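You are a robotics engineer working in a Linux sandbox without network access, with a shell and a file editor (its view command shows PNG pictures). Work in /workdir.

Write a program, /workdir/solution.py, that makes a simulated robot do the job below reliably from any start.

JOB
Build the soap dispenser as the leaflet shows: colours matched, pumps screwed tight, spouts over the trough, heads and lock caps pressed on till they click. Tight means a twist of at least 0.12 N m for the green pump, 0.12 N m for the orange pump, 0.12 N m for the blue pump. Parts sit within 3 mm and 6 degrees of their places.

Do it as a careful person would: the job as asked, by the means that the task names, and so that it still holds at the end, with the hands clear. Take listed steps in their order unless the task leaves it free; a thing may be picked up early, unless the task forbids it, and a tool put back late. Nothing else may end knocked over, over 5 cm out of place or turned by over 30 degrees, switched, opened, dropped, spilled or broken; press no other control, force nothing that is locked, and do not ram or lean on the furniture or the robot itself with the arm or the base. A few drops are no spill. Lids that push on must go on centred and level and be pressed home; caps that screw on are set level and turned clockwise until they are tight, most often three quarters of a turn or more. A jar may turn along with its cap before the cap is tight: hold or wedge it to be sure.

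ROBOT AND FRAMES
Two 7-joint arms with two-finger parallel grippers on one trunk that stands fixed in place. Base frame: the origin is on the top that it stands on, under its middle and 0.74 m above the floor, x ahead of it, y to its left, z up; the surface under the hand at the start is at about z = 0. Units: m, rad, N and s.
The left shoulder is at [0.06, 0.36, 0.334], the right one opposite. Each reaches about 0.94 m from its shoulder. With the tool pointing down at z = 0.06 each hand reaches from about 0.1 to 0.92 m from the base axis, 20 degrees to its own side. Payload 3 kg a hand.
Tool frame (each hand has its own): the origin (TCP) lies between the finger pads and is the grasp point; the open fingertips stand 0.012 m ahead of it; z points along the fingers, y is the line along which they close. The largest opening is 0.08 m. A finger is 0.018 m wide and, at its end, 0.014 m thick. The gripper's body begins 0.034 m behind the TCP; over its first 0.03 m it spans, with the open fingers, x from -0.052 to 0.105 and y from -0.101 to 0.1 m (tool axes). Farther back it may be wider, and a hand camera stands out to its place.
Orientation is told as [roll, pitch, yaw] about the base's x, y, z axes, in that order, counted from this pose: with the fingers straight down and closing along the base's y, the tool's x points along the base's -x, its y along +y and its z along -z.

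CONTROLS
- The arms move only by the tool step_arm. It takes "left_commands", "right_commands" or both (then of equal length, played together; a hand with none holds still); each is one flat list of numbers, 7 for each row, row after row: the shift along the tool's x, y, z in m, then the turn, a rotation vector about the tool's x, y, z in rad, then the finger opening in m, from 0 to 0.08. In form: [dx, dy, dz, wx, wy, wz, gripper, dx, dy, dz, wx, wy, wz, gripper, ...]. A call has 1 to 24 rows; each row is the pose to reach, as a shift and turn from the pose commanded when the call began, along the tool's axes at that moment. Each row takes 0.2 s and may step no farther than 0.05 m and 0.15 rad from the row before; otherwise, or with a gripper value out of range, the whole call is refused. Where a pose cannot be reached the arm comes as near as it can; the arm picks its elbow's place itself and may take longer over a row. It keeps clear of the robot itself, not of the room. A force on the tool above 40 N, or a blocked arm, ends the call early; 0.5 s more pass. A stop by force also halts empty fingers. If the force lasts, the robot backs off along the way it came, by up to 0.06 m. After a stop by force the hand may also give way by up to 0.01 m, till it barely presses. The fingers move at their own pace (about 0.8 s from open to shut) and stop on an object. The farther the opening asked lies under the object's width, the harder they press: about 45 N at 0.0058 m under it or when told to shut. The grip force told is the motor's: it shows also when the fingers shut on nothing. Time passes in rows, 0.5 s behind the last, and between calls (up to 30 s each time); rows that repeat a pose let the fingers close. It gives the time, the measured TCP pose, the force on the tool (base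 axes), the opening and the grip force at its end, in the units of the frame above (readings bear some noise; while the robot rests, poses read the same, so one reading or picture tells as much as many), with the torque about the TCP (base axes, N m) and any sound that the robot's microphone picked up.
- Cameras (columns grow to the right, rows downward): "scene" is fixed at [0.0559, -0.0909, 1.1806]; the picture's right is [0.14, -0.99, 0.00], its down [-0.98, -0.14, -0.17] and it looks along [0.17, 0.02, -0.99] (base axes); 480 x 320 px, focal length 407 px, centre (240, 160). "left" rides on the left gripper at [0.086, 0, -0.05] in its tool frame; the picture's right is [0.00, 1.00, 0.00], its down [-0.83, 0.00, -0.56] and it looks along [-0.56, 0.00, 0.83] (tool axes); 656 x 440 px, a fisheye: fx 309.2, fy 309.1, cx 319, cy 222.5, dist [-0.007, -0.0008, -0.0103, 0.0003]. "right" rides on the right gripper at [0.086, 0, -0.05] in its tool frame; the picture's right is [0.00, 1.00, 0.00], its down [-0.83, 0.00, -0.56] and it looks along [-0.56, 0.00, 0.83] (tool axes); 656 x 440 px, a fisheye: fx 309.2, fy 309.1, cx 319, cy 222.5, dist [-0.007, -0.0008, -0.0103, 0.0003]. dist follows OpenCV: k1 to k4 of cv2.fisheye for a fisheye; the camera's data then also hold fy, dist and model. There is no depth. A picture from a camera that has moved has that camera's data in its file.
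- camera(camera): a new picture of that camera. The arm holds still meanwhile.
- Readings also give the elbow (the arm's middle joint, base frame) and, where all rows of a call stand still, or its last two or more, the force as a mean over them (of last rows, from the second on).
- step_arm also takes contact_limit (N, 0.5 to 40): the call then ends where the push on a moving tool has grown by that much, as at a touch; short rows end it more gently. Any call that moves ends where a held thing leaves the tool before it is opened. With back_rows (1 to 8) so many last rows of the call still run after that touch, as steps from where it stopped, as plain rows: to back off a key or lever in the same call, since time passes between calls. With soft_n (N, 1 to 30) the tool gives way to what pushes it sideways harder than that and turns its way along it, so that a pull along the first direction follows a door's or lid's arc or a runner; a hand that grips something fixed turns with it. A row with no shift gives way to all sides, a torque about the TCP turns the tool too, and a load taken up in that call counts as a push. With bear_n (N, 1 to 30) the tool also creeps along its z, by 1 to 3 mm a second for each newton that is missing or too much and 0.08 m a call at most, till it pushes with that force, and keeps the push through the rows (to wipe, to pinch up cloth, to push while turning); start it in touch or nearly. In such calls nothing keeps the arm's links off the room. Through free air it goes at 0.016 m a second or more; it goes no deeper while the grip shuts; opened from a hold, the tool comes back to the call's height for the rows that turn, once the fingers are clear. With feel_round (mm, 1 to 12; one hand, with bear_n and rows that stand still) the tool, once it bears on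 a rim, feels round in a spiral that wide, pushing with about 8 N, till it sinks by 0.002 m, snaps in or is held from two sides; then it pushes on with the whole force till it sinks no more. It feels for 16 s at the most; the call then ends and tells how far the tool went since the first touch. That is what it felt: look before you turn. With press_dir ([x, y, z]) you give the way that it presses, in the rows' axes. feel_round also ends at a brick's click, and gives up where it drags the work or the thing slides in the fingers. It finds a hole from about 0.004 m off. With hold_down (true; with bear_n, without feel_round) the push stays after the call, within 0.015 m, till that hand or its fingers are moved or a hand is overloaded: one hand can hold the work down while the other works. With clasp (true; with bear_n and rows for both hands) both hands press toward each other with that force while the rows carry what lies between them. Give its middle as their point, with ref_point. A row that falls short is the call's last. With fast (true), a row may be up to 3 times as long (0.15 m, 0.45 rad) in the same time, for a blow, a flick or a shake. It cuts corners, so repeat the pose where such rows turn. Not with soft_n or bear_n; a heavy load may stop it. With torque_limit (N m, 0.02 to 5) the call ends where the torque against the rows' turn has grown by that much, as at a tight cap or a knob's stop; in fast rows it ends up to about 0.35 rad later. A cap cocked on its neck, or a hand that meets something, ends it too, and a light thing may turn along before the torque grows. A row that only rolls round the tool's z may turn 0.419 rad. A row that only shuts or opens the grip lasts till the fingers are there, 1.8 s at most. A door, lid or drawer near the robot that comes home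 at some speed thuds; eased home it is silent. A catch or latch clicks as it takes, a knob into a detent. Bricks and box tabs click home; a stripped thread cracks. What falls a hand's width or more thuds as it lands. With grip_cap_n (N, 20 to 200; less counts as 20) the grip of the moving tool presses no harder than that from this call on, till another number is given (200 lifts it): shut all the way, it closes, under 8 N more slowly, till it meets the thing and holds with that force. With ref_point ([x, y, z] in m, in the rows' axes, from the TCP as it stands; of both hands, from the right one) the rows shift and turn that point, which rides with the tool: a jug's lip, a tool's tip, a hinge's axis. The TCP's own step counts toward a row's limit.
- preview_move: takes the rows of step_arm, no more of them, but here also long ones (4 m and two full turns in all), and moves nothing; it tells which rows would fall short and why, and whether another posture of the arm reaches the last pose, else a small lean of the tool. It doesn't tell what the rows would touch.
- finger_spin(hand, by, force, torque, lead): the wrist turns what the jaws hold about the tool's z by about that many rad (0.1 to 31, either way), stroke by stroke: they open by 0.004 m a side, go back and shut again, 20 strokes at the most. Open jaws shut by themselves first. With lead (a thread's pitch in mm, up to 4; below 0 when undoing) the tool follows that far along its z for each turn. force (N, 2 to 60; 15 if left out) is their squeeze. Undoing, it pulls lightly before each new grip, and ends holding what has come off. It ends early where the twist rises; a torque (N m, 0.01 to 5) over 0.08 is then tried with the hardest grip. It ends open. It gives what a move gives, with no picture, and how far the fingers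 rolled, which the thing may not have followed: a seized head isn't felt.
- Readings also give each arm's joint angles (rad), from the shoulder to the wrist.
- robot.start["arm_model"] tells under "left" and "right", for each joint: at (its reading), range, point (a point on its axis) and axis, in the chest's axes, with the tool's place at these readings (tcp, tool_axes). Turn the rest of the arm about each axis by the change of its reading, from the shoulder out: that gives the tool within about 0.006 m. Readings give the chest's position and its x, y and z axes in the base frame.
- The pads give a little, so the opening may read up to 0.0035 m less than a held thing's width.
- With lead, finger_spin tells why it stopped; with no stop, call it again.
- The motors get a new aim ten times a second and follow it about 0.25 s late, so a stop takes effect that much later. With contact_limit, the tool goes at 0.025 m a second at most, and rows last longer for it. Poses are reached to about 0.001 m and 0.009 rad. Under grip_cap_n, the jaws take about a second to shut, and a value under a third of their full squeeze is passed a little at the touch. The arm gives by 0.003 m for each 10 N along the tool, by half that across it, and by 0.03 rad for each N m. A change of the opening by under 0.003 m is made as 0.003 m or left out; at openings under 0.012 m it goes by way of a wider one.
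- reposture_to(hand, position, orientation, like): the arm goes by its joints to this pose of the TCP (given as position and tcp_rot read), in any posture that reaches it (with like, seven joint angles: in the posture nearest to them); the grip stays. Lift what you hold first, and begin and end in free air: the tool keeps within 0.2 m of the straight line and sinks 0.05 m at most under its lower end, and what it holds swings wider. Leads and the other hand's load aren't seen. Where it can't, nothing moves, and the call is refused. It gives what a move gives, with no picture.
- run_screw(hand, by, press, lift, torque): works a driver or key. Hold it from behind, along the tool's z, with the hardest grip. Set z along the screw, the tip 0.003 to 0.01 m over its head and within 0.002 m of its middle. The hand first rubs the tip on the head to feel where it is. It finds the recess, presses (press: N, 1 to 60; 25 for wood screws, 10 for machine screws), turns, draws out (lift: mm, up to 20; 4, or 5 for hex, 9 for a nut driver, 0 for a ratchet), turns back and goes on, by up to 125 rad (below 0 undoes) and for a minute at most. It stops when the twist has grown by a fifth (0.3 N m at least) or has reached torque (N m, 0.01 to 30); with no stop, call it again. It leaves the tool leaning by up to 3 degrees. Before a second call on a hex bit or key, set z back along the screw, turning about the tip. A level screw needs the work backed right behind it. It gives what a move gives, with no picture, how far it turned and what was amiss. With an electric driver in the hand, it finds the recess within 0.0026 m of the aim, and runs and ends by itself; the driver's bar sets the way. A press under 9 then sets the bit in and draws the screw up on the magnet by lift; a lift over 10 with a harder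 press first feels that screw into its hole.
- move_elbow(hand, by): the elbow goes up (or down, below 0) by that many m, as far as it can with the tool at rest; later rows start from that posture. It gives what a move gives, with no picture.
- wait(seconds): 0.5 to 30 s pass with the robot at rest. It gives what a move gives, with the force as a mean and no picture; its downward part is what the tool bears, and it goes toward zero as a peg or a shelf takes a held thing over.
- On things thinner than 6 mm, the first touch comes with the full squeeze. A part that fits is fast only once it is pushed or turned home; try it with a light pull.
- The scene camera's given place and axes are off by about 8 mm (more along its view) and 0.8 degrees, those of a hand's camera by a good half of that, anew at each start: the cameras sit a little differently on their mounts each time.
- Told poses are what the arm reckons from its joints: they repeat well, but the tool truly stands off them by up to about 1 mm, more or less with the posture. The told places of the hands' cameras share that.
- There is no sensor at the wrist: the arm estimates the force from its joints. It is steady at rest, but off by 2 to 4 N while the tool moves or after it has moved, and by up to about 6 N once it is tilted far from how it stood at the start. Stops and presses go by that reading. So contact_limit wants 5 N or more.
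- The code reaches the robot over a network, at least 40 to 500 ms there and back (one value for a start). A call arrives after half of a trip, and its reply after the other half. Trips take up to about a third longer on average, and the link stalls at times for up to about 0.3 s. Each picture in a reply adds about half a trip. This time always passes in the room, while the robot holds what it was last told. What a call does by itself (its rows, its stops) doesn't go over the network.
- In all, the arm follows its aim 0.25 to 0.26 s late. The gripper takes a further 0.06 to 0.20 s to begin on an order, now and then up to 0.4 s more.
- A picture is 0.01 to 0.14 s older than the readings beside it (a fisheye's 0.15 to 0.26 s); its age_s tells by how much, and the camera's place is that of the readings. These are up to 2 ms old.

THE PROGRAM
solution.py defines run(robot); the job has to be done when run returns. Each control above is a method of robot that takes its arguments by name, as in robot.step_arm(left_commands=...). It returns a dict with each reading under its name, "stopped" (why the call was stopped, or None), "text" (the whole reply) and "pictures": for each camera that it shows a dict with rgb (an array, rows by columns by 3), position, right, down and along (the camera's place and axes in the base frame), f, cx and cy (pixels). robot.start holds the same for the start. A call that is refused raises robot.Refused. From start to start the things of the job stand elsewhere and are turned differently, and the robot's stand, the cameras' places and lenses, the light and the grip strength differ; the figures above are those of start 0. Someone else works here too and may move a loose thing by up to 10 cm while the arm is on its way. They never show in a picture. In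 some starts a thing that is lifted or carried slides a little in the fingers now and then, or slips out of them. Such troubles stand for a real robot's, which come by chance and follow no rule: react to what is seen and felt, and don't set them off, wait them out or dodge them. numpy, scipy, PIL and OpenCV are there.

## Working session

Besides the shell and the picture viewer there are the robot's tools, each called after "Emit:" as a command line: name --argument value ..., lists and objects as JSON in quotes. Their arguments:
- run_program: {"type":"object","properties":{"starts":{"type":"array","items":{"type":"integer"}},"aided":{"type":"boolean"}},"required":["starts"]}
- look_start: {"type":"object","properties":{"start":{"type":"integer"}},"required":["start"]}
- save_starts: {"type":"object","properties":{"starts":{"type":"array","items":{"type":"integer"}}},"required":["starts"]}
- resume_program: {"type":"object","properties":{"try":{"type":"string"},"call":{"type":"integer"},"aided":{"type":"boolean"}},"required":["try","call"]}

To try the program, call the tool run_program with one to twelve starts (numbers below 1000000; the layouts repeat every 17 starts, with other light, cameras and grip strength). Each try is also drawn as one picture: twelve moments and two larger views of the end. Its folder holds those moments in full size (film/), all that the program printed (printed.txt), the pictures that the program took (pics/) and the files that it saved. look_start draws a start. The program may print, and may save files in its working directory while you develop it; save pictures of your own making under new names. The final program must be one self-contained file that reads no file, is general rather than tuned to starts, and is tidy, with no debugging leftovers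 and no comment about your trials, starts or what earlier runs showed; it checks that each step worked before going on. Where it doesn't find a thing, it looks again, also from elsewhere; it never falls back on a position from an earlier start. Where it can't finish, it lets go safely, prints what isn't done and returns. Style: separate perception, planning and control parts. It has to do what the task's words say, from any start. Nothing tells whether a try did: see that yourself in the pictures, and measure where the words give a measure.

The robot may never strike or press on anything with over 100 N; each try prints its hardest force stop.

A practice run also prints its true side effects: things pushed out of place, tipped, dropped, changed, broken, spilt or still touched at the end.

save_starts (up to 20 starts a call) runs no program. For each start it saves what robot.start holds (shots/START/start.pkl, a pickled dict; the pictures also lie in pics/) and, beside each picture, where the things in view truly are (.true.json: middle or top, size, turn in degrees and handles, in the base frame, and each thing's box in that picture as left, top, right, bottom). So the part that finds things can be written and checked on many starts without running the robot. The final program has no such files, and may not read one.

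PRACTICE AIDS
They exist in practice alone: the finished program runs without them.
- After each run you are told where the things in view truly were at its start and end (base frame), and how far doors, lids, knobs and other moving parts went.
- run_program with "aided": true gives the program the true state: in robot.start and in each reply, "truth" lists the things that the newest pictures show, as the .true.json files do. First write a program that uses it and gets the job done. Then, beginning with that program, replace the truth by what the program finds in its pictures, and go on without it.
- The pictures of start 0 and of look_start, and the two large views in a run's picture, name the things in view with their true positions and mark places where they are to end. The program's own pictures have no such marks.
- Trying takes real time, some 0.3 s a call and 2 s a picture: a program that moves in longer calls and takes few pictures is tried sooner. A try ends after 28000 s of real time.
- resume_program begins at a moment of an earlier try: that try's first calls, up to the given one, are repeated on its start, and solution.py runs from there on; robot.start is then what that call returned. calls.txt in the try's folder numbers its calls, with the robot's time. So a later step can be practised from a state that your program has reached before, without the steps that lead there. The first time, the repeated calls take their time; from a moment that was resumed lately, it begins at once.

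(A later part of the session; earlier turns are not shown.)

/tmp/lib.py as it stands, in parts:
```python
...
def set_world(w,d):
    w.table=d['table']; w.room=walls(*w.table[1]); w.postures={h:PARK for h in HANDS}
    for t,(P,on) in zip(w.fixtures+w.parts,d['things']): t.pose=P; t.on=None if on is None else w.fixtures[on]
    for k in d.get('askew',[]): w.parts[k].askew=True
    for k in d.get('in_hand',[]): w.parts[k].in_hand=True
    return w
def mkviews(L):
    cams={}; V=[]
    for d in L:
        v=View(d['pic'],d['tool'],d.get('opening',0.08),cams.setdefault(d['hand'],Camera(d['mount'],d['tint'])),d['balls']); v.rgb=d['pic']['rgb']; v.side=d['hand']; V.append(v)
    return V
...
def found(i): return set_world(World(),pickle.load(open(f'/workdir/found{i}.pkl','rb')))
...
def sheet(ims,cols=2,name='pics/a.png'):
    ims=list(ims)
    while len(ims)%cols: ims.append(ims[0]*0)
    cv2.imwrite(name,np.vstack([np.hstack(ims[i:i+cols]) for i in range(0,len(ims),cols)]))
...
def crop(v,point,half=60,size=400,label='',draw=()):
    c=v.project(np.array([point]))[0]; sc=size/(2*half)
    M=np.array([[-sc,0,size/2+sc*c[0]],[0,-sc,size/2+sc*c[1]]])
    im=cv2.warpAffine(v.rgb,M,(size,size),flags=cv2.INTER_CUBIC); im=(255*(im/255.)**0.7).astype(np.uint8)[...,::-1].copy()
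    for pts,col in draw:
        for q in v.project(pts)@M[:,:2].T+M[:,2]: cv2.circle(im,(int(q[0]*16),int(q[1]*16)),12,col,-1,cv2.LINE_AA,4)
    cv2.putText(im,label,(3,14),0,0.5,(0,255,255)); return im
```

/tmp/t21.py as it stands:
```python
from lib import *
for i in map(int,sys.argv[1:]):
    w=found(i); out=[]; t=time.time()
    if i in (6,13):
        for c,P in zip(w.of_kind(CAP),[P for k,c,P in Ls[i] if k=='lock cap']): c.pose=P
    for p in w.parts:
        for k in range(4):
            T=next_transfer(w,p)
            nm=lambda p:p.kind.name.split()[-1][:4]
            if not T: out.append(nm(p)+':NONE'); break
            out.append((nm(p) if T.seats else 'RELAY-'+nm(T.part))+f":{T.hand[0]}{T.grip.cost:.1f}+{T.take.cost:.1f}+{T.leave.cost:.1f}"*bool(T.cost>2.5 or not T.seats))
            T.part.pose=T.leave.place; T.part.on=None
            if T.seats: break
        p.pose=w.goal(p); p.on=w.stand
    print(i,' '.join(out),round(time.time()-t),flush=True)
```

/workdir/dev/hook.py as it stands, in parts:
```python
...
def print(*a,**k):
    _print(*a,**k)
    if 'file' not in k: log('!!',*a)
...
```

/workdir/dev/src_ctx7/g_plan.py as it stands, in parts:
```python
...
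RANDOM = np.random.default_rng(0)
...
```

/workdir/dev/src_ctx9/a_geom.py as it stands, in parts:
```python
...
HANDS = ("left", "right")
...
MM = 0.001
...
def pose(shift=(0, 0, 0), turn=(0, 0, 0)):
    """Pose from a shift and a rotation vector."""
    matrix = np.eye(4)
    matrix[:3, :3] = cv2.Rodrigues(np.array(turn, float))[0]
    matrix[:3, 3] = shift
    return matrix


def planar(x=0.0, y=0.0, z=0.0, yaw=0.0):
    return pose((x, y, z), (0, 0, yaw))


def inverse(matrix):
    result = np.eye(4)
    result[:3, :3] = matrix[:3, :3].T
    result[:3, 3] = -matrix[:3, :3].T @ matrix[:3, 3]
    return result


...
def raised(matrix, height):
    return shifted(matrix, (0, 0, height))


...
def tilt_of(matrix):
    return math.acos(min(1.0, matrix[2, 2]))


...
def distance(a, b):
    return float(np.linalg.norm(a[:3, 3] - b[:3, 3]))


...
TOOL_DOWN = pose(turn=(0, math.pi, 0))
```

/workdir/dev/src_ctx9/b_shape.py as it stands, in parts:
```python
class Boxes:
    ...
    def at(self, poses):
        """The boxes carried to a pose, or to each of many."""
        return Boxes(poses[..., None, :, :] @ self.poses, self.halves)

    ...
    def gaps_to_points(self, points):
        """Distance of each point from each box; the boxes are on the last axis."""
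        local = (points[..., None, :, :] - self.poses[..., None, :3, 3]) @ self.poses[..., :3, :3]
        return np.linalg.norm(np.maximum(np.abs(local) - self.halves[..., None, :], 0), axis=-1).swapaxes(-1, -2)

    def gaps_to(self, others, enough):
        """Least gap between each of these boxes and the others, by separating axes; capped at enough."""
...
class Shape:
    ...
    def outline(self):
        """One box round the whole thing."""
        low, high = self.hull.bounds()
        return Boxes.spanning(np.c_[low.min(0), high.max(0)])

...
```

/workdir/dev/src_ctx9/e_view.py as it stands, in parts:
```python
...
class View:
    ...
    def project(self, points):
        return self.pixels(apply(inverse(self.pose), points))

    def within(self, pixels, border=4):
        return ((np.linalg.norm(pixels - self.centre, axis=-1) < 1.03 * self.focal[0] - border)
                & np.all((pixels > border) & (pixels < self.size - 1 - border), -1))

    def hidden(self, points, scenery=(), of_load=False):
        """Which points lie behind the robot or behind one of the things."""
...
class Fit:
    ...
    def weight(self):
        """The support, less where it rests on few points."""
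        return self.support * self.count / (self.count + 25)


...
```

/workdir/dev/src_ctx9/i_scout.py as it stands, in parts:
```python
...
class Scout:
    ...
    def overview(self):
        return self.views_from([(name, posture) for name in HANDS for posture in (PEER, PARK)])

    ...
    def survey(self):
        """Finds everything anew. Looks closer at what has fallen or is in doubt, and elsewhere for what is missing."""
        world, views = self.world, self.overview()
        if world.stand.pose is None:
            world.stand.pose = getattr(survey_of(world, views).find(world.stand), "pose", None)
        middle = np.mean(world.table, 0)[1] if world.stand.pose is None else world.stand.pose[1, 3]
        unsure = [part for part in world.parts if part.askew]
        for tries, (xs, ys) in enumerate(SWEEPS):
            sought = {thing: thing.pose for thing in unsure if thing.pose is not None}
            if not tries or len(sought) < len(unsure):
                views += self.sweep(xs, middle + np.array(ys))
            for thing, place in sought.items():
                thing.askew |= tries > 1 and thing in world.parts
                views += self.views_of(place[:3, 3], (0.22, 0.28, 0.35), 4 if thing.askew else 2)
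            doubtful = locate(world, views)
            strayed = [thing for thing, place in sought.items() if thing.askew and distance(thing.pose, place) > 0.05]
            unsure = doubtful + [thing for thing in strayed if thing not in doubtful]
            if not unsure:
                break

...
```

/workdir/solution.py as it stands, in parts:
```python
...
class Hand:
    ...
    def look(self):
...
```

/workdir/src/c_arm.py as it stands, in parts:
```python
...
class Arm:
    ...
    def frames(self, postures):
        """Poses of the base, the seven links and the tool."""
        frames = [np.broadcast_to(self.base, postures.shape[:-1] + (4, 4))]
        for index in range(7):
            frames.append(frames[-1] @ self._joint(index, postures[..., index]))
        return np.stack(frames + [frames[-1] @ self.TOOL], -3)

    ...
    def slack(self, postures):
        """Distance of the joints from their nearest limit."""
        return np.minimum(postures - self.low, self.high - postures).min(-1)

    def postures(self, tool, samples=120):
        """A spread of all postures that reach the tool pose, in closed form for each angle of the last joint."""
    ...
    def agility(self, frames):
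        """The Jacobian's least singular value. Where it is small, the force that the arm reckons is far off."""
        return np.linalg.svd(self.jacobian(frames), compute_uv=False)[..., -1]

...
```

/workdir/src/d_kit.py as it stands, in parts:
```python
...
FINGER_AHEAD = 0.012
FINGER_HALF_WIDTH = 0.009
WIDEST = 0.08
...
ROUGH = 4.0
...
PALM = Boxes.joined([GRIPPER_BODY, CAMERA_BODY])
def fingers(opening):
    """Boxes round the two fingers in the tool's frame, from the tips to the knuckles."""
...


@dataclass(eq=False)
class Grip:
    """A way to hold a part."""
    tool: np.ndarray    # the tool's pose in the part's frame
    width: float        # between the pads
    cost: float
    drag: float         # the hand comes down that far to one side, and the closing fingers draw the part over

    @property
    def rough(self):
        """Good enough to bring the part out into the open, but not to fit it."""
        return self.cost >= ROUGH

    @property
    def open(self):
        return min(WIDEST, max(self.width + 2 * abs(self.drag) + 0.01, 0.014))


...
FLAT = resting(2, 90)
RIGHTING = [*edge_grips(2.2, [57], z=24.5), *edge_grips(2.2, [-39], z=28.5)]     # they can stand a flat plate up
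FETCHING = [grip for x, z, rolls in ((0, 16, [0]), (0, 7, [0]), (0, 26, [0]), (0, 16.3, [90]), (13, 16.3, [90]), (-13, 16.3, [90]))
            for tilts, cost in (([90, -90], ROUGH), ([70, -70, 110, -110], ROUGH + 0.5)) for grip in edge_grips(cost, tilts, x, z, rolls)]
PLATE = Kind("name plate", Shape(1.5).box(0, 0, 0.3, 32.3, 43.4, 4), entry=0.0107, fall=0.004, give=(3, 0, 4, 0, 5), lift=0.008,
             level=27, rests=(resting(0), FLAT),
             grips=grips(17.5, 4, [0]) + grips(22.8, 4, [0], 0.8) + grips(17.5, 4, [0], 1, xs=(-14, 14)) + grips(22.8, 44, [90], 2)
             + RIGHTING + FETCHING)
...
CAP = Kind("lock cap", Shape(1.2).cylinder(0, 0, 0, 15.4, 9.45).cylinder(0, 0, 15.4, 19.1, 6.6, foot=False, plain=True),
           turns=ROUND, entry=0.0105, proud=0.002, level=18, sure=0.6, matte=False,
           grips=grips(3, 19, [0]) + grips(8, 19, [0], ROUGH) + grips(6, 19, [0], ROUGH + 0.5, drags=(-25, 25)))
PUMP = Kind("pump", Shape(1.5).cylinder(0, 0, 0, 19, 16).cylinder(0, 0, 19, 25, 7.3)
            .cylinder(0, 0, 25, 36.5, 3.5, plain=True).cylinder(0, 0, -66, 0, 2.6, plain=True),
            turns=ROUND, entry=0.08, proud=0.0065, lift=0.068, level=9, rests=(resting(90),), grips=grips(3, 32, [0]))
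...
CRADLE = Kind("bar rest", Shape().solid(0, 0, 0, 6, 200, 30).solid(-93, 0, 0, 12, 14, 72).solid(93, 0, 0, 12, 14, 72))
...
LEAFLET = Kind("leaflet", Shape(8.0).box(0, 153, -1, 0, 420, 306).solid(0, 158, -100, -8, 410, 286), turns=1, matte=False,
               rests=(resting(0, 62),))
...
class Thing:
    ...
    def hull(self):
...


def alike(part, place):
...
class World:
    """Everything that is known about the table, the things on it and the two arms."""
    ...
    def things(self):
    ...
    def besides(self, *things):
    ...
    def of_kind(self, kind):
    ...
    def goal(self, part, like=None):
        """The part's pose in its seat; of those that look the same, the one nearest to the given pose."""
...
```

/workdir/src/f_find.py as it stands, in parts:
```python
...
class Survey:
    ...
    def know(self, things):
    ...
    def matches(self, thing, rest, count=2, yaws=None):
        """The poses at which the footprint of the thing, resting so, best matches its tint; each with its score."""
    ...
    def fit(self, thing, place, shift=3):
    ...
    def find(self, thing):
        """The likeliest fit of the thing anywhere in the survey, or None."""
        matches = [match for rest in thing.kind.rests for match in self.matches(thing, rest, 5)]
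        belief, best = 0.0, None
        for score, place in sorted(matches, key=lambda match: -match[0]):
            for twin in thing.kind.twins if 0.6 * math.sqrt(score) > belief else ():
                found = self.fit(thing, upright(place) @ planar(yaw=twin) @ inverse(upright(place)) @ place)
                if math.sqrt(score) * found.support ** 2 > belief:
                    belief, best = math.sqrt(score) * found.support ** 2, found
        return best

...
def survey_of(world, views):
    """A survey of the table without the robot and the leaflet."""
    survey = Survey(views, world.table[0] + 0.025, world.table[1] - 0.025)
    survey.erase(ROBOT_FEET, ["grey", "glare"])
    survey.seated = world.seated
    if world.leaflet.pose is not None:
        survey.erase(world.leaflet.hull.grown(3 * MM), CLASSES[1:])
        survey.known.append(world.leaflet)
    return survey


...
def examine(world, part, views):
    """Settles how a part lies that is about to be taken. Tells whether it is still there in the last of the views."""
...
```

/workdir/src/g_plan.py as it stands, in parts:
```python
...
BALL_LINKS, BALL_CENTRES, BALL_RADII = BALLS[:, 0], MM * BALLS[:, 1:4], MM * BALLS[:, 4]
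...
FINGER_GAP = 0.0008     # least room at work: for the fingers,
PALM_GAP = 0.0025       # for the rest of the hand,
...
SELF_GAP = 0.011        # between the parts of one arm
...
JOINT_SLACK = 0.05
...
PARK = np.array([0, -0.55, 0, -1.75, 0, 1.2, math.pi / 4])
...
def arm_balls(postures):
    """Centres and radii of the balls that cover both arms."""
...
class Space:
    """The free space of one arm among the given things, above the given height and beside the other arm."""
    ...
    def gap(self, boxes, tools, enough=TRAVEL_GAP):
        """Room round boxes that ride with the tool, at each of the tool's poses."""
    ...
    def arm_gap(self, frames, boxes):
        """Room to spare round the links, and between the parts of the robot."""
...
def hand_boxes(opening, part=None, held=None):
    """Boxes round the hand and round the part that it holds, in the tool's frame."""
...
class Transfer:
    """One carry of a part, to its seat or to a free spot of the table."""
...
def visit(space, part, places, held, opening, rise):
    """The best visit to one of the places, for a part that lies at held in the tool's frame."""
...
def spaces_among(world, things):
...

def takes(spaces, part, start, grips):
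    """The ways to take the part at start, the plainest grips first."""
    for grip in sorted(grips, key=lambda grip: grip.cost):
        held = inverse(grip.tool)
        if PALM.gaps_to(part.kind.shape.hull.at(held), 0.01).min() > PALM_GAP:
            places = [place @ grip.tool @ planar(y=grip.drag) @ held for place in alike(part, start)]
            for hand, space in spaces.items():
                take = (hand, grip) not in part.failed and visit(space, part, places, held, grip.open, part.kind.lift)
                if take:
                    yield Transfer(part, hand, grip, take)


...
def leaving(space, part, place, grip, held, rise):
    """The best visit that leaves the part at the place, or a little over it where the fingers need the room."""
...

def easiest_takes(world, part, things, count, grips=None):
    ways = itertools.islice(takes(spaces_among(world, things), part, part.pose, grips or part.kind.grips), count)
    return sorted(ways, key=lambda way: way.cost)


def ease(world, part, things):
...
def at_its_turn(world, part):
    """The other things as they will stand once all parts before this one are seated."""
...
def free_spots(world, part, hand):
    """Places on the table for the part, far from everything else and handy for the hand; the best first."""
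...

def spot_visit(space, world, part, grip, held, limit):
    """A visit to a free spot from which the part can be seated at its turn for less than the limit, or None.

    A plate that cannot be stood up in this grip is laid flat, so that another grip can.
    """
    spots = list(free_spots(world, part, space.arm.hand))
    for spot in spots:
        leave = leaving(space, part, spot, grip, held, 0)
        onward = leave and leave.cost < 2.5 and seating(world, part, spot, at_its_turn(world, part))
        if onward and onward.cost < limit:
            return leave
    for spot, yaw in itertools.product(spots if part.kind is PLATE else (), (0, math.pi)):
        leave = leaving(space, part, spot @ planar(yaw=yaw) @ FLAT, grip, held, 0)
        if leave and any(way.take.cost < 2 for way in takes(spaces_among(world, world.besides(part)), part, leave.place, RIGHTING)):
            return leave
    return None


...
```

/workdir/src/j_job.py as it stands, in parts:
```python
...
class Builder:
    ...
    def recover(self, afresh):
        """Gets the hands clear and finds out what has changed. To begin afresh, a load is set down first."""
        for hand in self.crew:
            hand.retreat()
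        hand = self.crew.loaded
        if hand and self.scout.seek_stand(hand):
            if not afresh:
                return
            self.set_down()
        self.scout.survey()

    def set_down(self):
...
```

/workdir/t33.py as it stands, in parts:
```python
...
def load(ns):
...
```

```bash
cd /workdir; cat > t68.py <<'EOF'
from lib import *
w=found(1); w.parts[7].pose=planar(0.5,-0.4)
p=w.parts[0]; R=np.random.default_rng(1); res=[]
SP={h:Space(w,h,w.besides(p)) for h in HANDS}
for n in range(6000):
    edge=R.random()<0.5; tilt=R.uniform(-70,70); tips=R.uniform(12,26); x=0 if edge else R.uniform(-20,20); y=R.uniform(-4,4) if edge else 0
    t=np.radians(tilt); h=tips*MM+FINGER_AHEAD*math.cos(t)+FINGER_HALF_WIDTH*abs(math.sin(t))
    if h>0.036: continue
    g=Grip(planar(x*MM,y*MM,h,math.pi/2*edge)@TOOL_DOWN@pose(turn=(0,t,0)),0.044 if edge else 0.004,0,0); held=inverse(g.tool)
    pl=alike(p,raised(w.goal(p),0.004))[R.integers(2)]; tool=pl@g.tool
    for hand,S in SP.items():
        a=S.gap(PALM,[tool],0.02)[0]; b=S.gap(fingers(g.open),[tool],0.01)[0]
        if a<PALM_GAP or b<FINGER_GAP: break
        Q=S.arm.postures(tool,50); Q=Q[S.arm.slack(Q)>JOINT_SLACK]
        if not len(Q): continue
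        F=S.arm.frames(Q); gp=S.arm_gap(F,hand_boxes(g.open,p,held)); ok=(gp>0)&(S.arm.agility(F)>0.05)
        if ok.any(): res.append((min(a-PALM_GAP,gp[ok].max()),hand,edge,round(tilt),round(tips),round(x),round(y),round(a*1000),round(b*1000),round(gp[ok].max()*1000),g))
res.sort(key=lambda r:-r[0]); print(len(res))
for r in res[:25]:
    v=leaving(SP[r[1]],p,w.goal(p),r[-1],inverse(r[-1].tool),p.kind.entry); print(r[1:-1],v and round(v.cost,2))
EOF
timeout 500 python3 t68.py
```

```text
253
('left', True, 8, 16, 0, 4, 8, 4, 11) None
('left', True, 9, 22, 0, 3, 7, 9, 6) None
('left', True, 8, 19, 0, 4, 7, 7, 14) None
('left', True, 7, 21, 0, 4, 7, 9, 20) None
('left', True, 7, 15, 0, 4, 7, 3, 25) None
('left', True, 9, 22, 0, 3, 7, 9, 4) None
('left', True, 8, 23, 0, -2, 6, 9, 21) 2.77
('left', True, 6, 21, 0, -2, 6, 5, 6) 3.46
('left', True, 7, 23, 0, 2, 6, 9, 31) None
('left', True, 7, 17, 0, -2, 6, 4, 5) 3.37
('left', True, 4, 17, 0, 1, 5, 2, 3) 3.34
('right', True, 4, 17, 0, 1, 5, 2, 3) None
('left', True, 8, 19, 0, 2, 5, 6, 18) None
('left', True, 6, 13, 0, 3, 5, 2, 29) None
('left', True, 7, 18, 0, 2, 5, 5, 22) None
('left', True, 6, 13, 0, 3, 5, 2, 28) None
('left', True, 7, 22, 0, -1, 5, 9, 34) 3.6
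('right', True, 5, 18, 0, -2, 6, 3, 3) 2.36
('left', True, 5, 18, 0, -2, 6, 3, 3) 3.19
('left', True, 2, 23, 0, 3, 6, 7, 3) 3.95
('left', True, 9, 17, 0, 0, 5, 4, 4) None
('left', True, -2, 24, 0, -3, 5, 8, 27) 3.6
('left', True, -1, 17, 0, -1, 5, 2, 23) 3.91
('left', True, -2, 19, 0, 3, 5, 4, 24) 3.58
('left', True, 0, 15, 0, 3, 5, 3, 22) 3.88
```

```bash
cd /workdir; python3 - <<'EOF'
F='src/g_plan.py'
s=open(F).read()
a=s.index('def takes(spaces'); b=s.index('def easiest_takes')
s=s[:a]+'''def taking(space, part, start, grip):
    """The best visit that takes the part at start with this grip, or None."""
    held = inverse(grip.tool)
    if (space.arm.hand, grip) in part.failed or PALM.gaps_to(part.kind.shape.hull.at(held), 0.01).min() < PALM_GAP:
        return None
    places = [place @ grip.tool @ planar(y=grip.drag) @ held for place in alike(part, start)]
    return visit(space, part, places, held, grip.open, part.kind.lift)


def takes(spaces, part, start, grips):
    """The ways to take the part at start, the plainest grips first."""
    for grip, hand in itertools.product(sorted(grips, key=lambda grip: grip.cost), HANDS):
        take = taking(spaces[hand], part, start, grip)
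        if take:
            yield Transfer(part, hand, grip, take)


def varied(grip, turn, rough):
    """A grip near the given one. A rough one may also be askew and off centre."""
    spare = min(abs(grip.drag) + 0.003, (WIDEST - grip.width - 0.008) / 2)
    rise, shift, tilt, yaw, drag = RANDOM.uniform(-1, 1, 5) * (0.002, 0.004, 0.11, 0.13 * rough, 0.005 * rough)
    tool = turn @ planar(yaw=yaw) @ raised(grip.tool, rise) @ pose((shift, 0, 0), (0, tilt, 0))
    return Grip(tool, grip.width, max(grip.cost, ROUGH * rough), np.clip(grip.drag + drag, -spare, spare))


def odd_grips(spaces, part, place, rough):
    """For a cramped place: the roomiest of many grips that lie between the usual ones."""
    feet = arm_balls({hand: PARK for hand in HANDS})[np.tile(BALL_LINKS == 0, 2)]
    space, fitting, rated = spaces[HANDS[0]], [], []
    for usual in part.kind.grips if rough else part.kind.fine_grips:
        odd = [varied(usual, turn, rough) for turn in part.kind.symmetries * (240 // part.kind.turns)]
        tools = np.array([place @ grip.tool @ planar(y=grip.drag) for grip in odd])
        rooms = np.minimum.reduce([(PALM.at(tools).gaps_to_points(feet[:, :3]).min(-1) - feet[:, 3]).min(-1) - SELF_GAP,
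                                   space.gap(PALM, tools) - PALM_GAP, 4 * (space.gap(fingers(usual.open), tools) - FINGER_GAP)])
        fitting += [(rooms[index], odd[index], tools[index]) for index in np.flatnonzero(rooms > 0)[:40]]
    for index, space in itertools.product(RANDOM.permutation(len(fitting))[:400], spaces.values()):
        room, grip, tool = fitting[index]
        postures = space.arm.postures(tool, 40)
        postures = postures[space.arm.slack(postures) > JOINT_SLACK]
        if len(postures):
            rated.append((min(room, space.arm_gap(space.arm.frames(postures), PALM).max()), grip))
    return list(dict.fromkeys(grip for room, grip in sorted(rated, key=lambda option: -option[0]) if room > 0))[:30]


def leaving(space, part, place, grip, held, rise):
    """The best visit that leaves the part at the place, or a little over it where the fingers need the room."""
    for short in sorted({0, part.kind.fall}):
        leave = visit(space, part, alike(part, raised(place, short)), held, grip.open, max(rise - short, 0.004))
        if leave:
            return replace(leave, place=raised(leave.place, -short), short=short)
    return None


class Seating:
    """The ways to carry a part to its seat in one grip, among the given things."""

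    def __init__(self, world, part, things):
        self.part, self.goal, self.spaces = part, world.goal(part), spaces_among(world, things)
        self.leave = functools.cache(self._leave)

    def _leave(self, hand, grip):
        return leaving(self.spaces[hand], self.part, self.goal, grip, inverse(grip.tool), self.part.kind.entry)

    def _reached_with(self, grips):
        return any((hand, grip) not in self.part.failed and self.leave(hand, grip) for grip in grips for hand in HANDS)

    @functools.cached_property
    def grips(self):
        """The grips worth trying: the usual ones, or odd ones where those do not reach the seat; none if it is shut off."""
        grips = self.part.kind.fine_grips
        if not self._reached_with(grips):
            grips = odd_grips(self.spaces, self.part, raised(self.goal, self.part.kind.fall), False)
        return sorted(grips, key=lambda grip: grip.cost) if self._reached_with(grips) else []

    def cheapest(self, start):
        """The cheapest way from start, or None."""
        best = None
        for grip, hand in itertools.product(self.grips, HANDS):
            if best and grip.cost + 0.2 > best.cost:
                break
            take = self.leave(hand, grip) and taking(self.spaces[hand], self.part, start, grip)
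            way = take and Transfer(self.part, hand, grip, take, self.leave(hand, grip), True)
            if way and (not best or way.cost < best.cost):
                best = way
        return best


'''+s[b:]
a=s.index('def spot_visit'); b=s.index('@dataclass\nclass Stance')
s=s[:a]+'''def spot_visit(space, world, seating, grip, held, limit=np.inf):
    """A visit to a free spot from which the part can be seated for less than the limit, or None.

    A plate that cannot be stood up in this grip is laid flat, so that another grip can.
    """
    part = seating.part
    spots = list(free_spots(world, part, space.arm.hand))
    turns = [np.eye(4)] + [planar(yaw=yaw) @ FLAT for yaw in (0, math.pi) if part.kind is PLATE]
    for turn, spot in itertools.product(turns, spots):
        leave = leaving(space, part, spot @ turn, grip, held, 0)
        if leave and leave.cost < 2.5:
            onward = seating.cheapest(leave.place)
            if (onward.cost < limit if onward else np.isinf(limit) and can_stand_up(seating, leave.place)):
                return leave
    return None


def can_stand_up(seating, place):
    return tilt_of(place) > 1 and any(way.take.cost < 2 for way in takes(seating.spaces, seating.part, place, RIGHTING))


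def relay(world, part, limit=np.inf, grips=None):
    """A way to bring the part out into the open, or None."""
    others, seating = world.besides(part), Seating(world, part, at_its_turn(world, part))
    for way in easiest_takes(world, part, others, 12, grips)[:4] if part.kind is not PUMP and seating.grips else ():
        way.leave = spot_visit(Space(world, way.hand, others), world, seating, way.grip, inverse(way.grip.tool), limit)
        if way.leave:
            return way
    return None


def hemmed_in(world, part):
    """A way to bring a part out into the open that none of the usual grips can take, or None."""
    odd = odd_grips(spaces_among(world, world.besides(part)), part, part.pose, True)
    return relay(world, part, grips=odd) if odd else None


def near(thing, other, reach):
    return thing.kind.shape.outline.at(thing.pose).gaps_to(other.kind.shape.outline.at(other.pose), reach)[0] < reach


def next_transfer(world, part):
    """The next carry on the way to seating the part, or None.

    A later part that the growing dispenser would shut in is fetched out first. A part that cannot go to its seat
    in one grip is set down in the open. If no hand can get at it or at its seat, a neighbour is.
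    """
    loose = [other for other in world.parts if other is not part and other.loose]
    for other in loose:
        if near(other, world.stand, 0.12):
            later = ease(world, other, at_its_turn(world, other))
            now = ease(world, other, world.besides(other)) if later > 2 else later
            way = hemmed_in(world, other) if np.isinf(now) else later > now + 1.5 and relay(world, other)
            if way:
                return way
    seating = Seating(world, part, world.besides(part))
    way = seating.cheapest(part.pose)
    if way and way.cost < way.take.cost + ROUGH:
        return way
    way = relay(world, part, way.cost - way.take.cost - 1 if way else np.inf) or way
    cramped = part if seating.grips else replace(part, pose=seating.goal)
    neighbours = sorted((other for other in loose if near(other, cramped, 0.1)), key=lambda other: distance(other.pose, cramped.pose))
    return way or next(filter(None, (relay(world, other) for other in neighbours)), None) or hemmed_in(world, part)


def placing(world, hand, load, seats):
    """Where a load goes: to its seat if that is wanted and can be done, or else to a free spot, or back."""
    space, part, grip, held = Space(world, hand, world.things), load.part, load.grip, load.held
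    seat = seats and not grip.rough and leaving(space, part, world.goal(part), grip, held, part.kind.entry)
    leave = (seat or spot_visit(space, world, Seating(world, part, at_its_turn(world, part)), grip, held)
             or leaving(space, part, load.origin, grip, held, part.kind.lift))
    return Transfer(part, hand, grip, None, leave, bool(seat))


'''+s[b:]
open(F,'w').write(s)
def sub(f,a,b,n=1):
    s=open(f).read(); assert s.count(a)>=1,(f,a); open(f,'w').write(s.replace(a,b,n))
sub('src/d_kit.py','''    @property
    def symmetries(self):''','''    @property
    def fine_grips(self):
        return [grip for grip in self.grips if not grip.rough]

    @property
    def symmetries(self):''')
sub('src/j_job.py','''            self.set_down()
        self.scout.survey()
''','''            part, grip = hand.load.part, hand.load.grip
            self.set_down()
            part.failed.add((hand.name, grip))
        self.scout.survey()
''')
EOF
(python3 t21.py 1 9 13 3 > /tmp/a1 2>&1 &) ; timeout 500 python3 t21.py 12 16 10; cat /tmp/a1
```

```text
12 RELAY-bar:l0.0+0.1+0.3 plat plat:l2.9+0.4+0.4 plat:r0.6+1.0+1.8 trou bott bott bott bar cap:r1.2+1.3+0.1 cap pump pump pump head head:r1.8+0.2+1.4 head 99
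16 RELAY-bar:r0.0+0.4+0.3 plat:l1.9+2.2+0.9 plat:l0.6+1.4+1.0 plat trou bott bott bott bar cap cap pump pump pump head head head 115
10 RELAY-bar:l0.0+0.4+0.3 plat plat plat trou:r1.3+0.2+1.4 bott bott bott bar cap cap pump pump pump head head head 76
1 RELAY-bar:r0.0+0.3+0.3 RELAY-plat:l1.1+1.8+0.2 plat:l2.3+0.2+2.4 plat:l3.2+0.8+0.4 RELAY-plat:l1.2+0.4+0.2 plat:l0.0+0.1+2.5 trou:l1.3+0.2+2.2 bott:r1.2+1.9+0.4 bott bott bar cap cap pump pump pump head:l1.5+4.3+1.7 head head 175
9 RELAY-bar:r0.0+0.4+0.3 RELAY-plat:l2.2+0.9+1.0 plat plat:l0.6+2.4+1.0 plat:l0.9+0.6+1.3 trou:l1.3+0.3+1.8 bott bott bott bar cap cap pump pump pump head head head 44
13 RELAY-bar:r4.0+0.3+0.2 RELAY-plat:l2.2+1.2+0.4 plat plat:l0.3+2.1+0.8 RELAY-plat:l2.2+0.6+0.4 plat trou bott bott bott bar cap cap pump pump pump RELAY-head:l4.0+0.1+0.6 head head head 64
```

```bash
cd /workdir; cat /tmp/a1
cat > t69.py <<'EOF'
from lib import *
run=sys.argv[1]; d=pickle.load(open(f'{run}/locate1.pkl','rb')); V=mkviews(d['views']); w=set_world(World(),d['after'])
print(len(V),[(c.pose[:2,3]*1000).round().tolist() for c in w.of_kind(CAP)],w.table)
ims=[]
for P in eval(sys.argv[2]):
    P=np.r_[P,10]*MM; S=[v for v in V if v.within(v.project(P[None]))[0]]; S.sort(key=lambda v:np.linalg.norm(v.pose[:3,3]-P))
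    for v in (S+S[:1]*5)[:5]: ims.append(crop(v,P,40,300,f'{np.linalg.norm(v.pose[:3,3]-P):.2f} hid {v.hidden(P[None])[0]}'))
sheet(ims,5)
EOF
python3 t69.py runs/029_start40 "[(707,175),(116,469)]"; grep -n "locate" runs/029_start40/log.txt | head -3 | cut -c1-200
```

```text
1 RELAY-bar:r0.0+0.3+0.3 RELAY-plat:l1.1+1.8+0.2 plat:l2.3+0.2+2.4 plat:l3.2+0.8+0.4 RELAY-plat:l1.2+0.4+0.2 plat:l0.0+0.1+2.5 trou:l1.3+0.2+2.2 bott:r1.2+1.9+0.4 bott bott bar cap cap pump pump pump head:l1.5+4.3+1.7 head head 175
9 RELAY-bar:r0.0+0.4+0.3 RELAY-plat:l2.2+0.9+1.0 plat plat:l0.6+2.4+1.0 plat:l0.9+0.6+1.3 trou:l1.3+0.3+1.8 bott bott bott bar cap cap pump pump pump head head head 44
13 RELAY-bar:r4.0+0.3+0.2 RELAY-plat:l2.2+1.2+0.4 plat plat:l0.3+2.1+0.8 RELAY-plat:l2.2+0.6+0.4 plat trou bott bott bott bar cap cap pump pump pump RELAY-head:l4.0+0.1+0.6 head head head 64
3 RELAY-cap:l5.4+1.0+0.2 plat plat RELAY-plat:l2.2+0.4+0.5 plat trou bott bott bott bar cap cap pump pump pump head head:r0.6+1.5+0.5 RELAY-head:r5.2+2.3+0.4 head 87
12 [[435.0, 492.0], [707.0, 175.0]] [[-0.0975 -0.4425]
 [ 0.7425  1.0475]]
7:locate 1 12 doubt [] moved ['leaflet[548.2 385.7 1.2|47.4 -47.6 -80.2]']
92:locate 2 12 doubt ['orange bottle', 'blue bottle'] moved ['lock cap[115.9 469.4 -0.0|0.0 0.0 0.0]']
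95:locate 3 15 doubt [] moved []
```

View /workdir/pics/a.png

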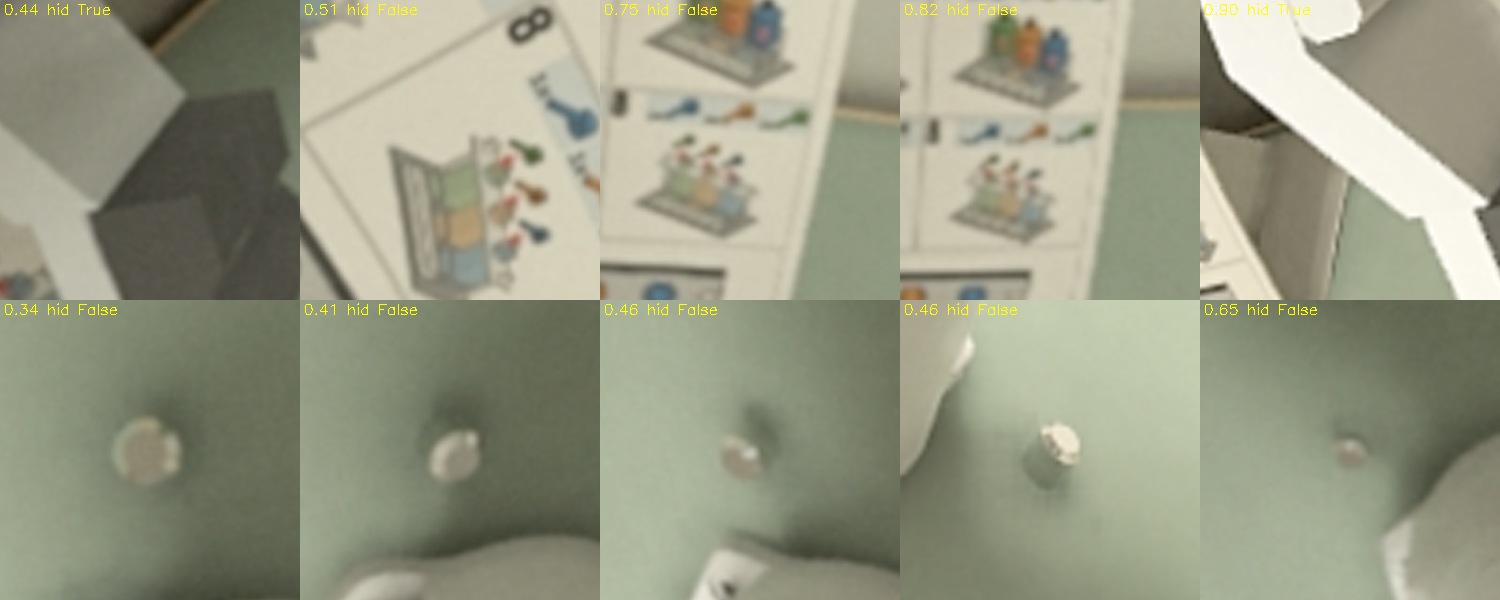

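```bash
cd /workdir; cat > t70.py <<'EOF'
from lib import *
for run in sys.argv[1:]:
    d=pickle.load(open(f'{run}/locate1.pkl','rb')); V=mkviews(d['views']); w=set_world(World(),d['after'])
    caps=w.of_kind(CAP); S=survey_of(w,V); S.know([t for t in w.things if t.kind not in (CAP,LEAFLET,CRADLE)])
    out=[]
    for sc,P in S.matches(caps[0],np.eye(4),6):
        f=S.fit(caps[0],P); out.append(f'({P[0,3]*1000:.0f},{P[1,3]*1000:.0f}) {sc:.2f} {f.support:.2f}/{f.count}')
    print(run[-2:],' | '.join(out),flush=True)
EOF
python3 t70.py runs/029_start{34,38,39,40,41,45} runs/033_start47 runs/022_start{6,30}
```

```text
34 (98,-140) 0.46 0.72/555 | (260,45) 0.45 0.71/483 | (703,25) 0.11 0.49/143
38 (175,72) 0.55 0.66/448 | (133,-243) 0.46 0.58/490
39 (163,87) 0.44 0.58/517 | (395,-215) 0.35 0.57/463
40 (435,492) 0.41 0.70/520 | (710,175) 0.36 0.63/146 | (118,467) 0.27 0.62/513
41 (335,-220) 0.35 0.78/546 | (363,-283) 0.30 0.73/534 | (-55,462) 0.10 0.35/63 | (-52,462) 0.10 0.32/64 | (-52,465) 0.10 0.22/69 | (-50,465) 0.10 0.19/72
45 (198,-35) 0.45 0.81/522 | (228,-98) 0.42 0.81/547
47 (70,60) 0.58 0.81/512 | (188,207) 0.47 0.76/465 | (695,-90) 0.39 0.38/142
t6 (715,175) 0.45 0.53/284 | (115,467) 0.26 0.72/496 | (598,645) 0.22 0.31/432 | (435,490) 0.22 0.76/514 | (550,587) 0.21 0.38/545 | (615,665) 0.19 0.23/381
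30 (698,-90) 0.48 0.59/240 | (70,60) 0.47 0.72/525 | (188,207) 0.41 0.79/491
```

```bash
cd /workdir; sed -i 's/survey.erase(world.leaflet.hull.grown(3 \* MM), CLASSES\[1:\])/survey.erase(world.leaflet.hull.grown(np.array([15, 8, 3]) * MM), CLASSES[1:])/; s/if math.sqrt(score) \* found.support \*\* 2 > belief:/if math.sqrt(score) * found.weight ** 2 > belief:/; s/belief, best = math.sqrt(score) \* found.support \*\* 2, found/belief, best = math.sqrt(score) * found.weight ** 2, found/' src/f_find.py; python3 t70.py runs/029_start{34,40} runs/033_start47 runs/022_start{6,30}
```

```text
34 (98,-140) 0.46 0.72/555 | (260,45) 0.45 0.71/483
40 (435,492) 0.41 0.70/520 | (118,467) 0.27 0.62/513 | (713,172) 0.19 0.55/146 | (715,170) 0.19 0.59/146 | (715,172) 0.19 0.61/146
47 (70,60) 0.58 0.81/512 | (188,207) 0.47 0.76/465
t6 (720,172) 0.36 0.59/261 | (115,467) 0.26 0.72/496 | (435,490) 0.22 0.76/514
30 (70,60) 0.47 0.72/525 | (698,-93) 0.42 0.62/240 | (188,207) 0.41 0.79/491
```

```bash
cd /workdir; python3 - <<'EOF'
def sub(f,a,b,n=1):
    s=open(f).read(); assert s.count(a)>=1,(f,a); open(f,'w').write(s.replace(a,b,n))
sub('src/e_view.py','self.count + 25','self.count + 70')
sub('src/f_find.py','if 0.6 * math.sqrt(score) > belief','if 0.5 * math.sqrt(score) > belief')
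sub('src/i_scout.py','world, views = self.world, self.overview()','world, views = self.world, [hand.look() for hand in self.crew] + self.overview()')
EOF
cat t54.py | head -20; ./mk.sh dev/hook.py; python3 -c "import ast;ast.parse(open('solution.py').read())"; python3 -m pyflakes solution.py 2>&1 | head; python3 t40.py runs/029_start40 | cut -c1-200
```

```text
from lib import *
import lib
MID={PLATE:(0,0,.016),BAR:(0,0,.003),TROUGH:(0,0,.0085),BOTTLE:(0,0,.051)}
items=[]
def desc(p,P): return f"err {((apply(P,MID[p.kind])-tr['centre'])*1000).round(1)} tilt {np.degrees(tilt_of(P)):.0f}/{tr['tilt']} yaw {np.degrees(yaw_of(P)):.0f}/{tr['yaw']}"
_f=Survey.fit
def f(s,t,P,shift=3):
    r=_f(s,t,P,shift)
    if t.kind is p.kind and t.colour==p.colour: print('   ',t.askew,shift,desc(p,P),'->',desc(p,r.pose),f'{r.support:.2f}/{r.count}')
    return r
Survey.fit=f
for spec in sys.argv[1:]:
    run,n,k=spec.split(':'); k=int(k)
    d=pickle.load(open(f'runs/{run}/locate{n}.pkl','rb')); V=mkviews(d['views']); w=set_world(World(),d['before']); p=w.parts[k]
    name=str(p).replace('trough','drip trough').replace('bottle','square bottle')
    tr=[t for v in d['views'] for t in v.get('truth') or [] if t['name']==name][-1]
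    p.in_hand=False; p.on=None; p.askew=True; p.pose=planar(tr['centre'][0]+0.04,tr['centre'][1]-0.03,0,0.3); t=time.time()
    print(spec,len(V)); D=locate(w,V)
python3.13: No module named pyflakes
runs/029_start40 []  [[435.0, 492.0], [116.0, 469.0]] [547.94 385.96   2.05] yaw -89.72 tilt 60.65 34
```

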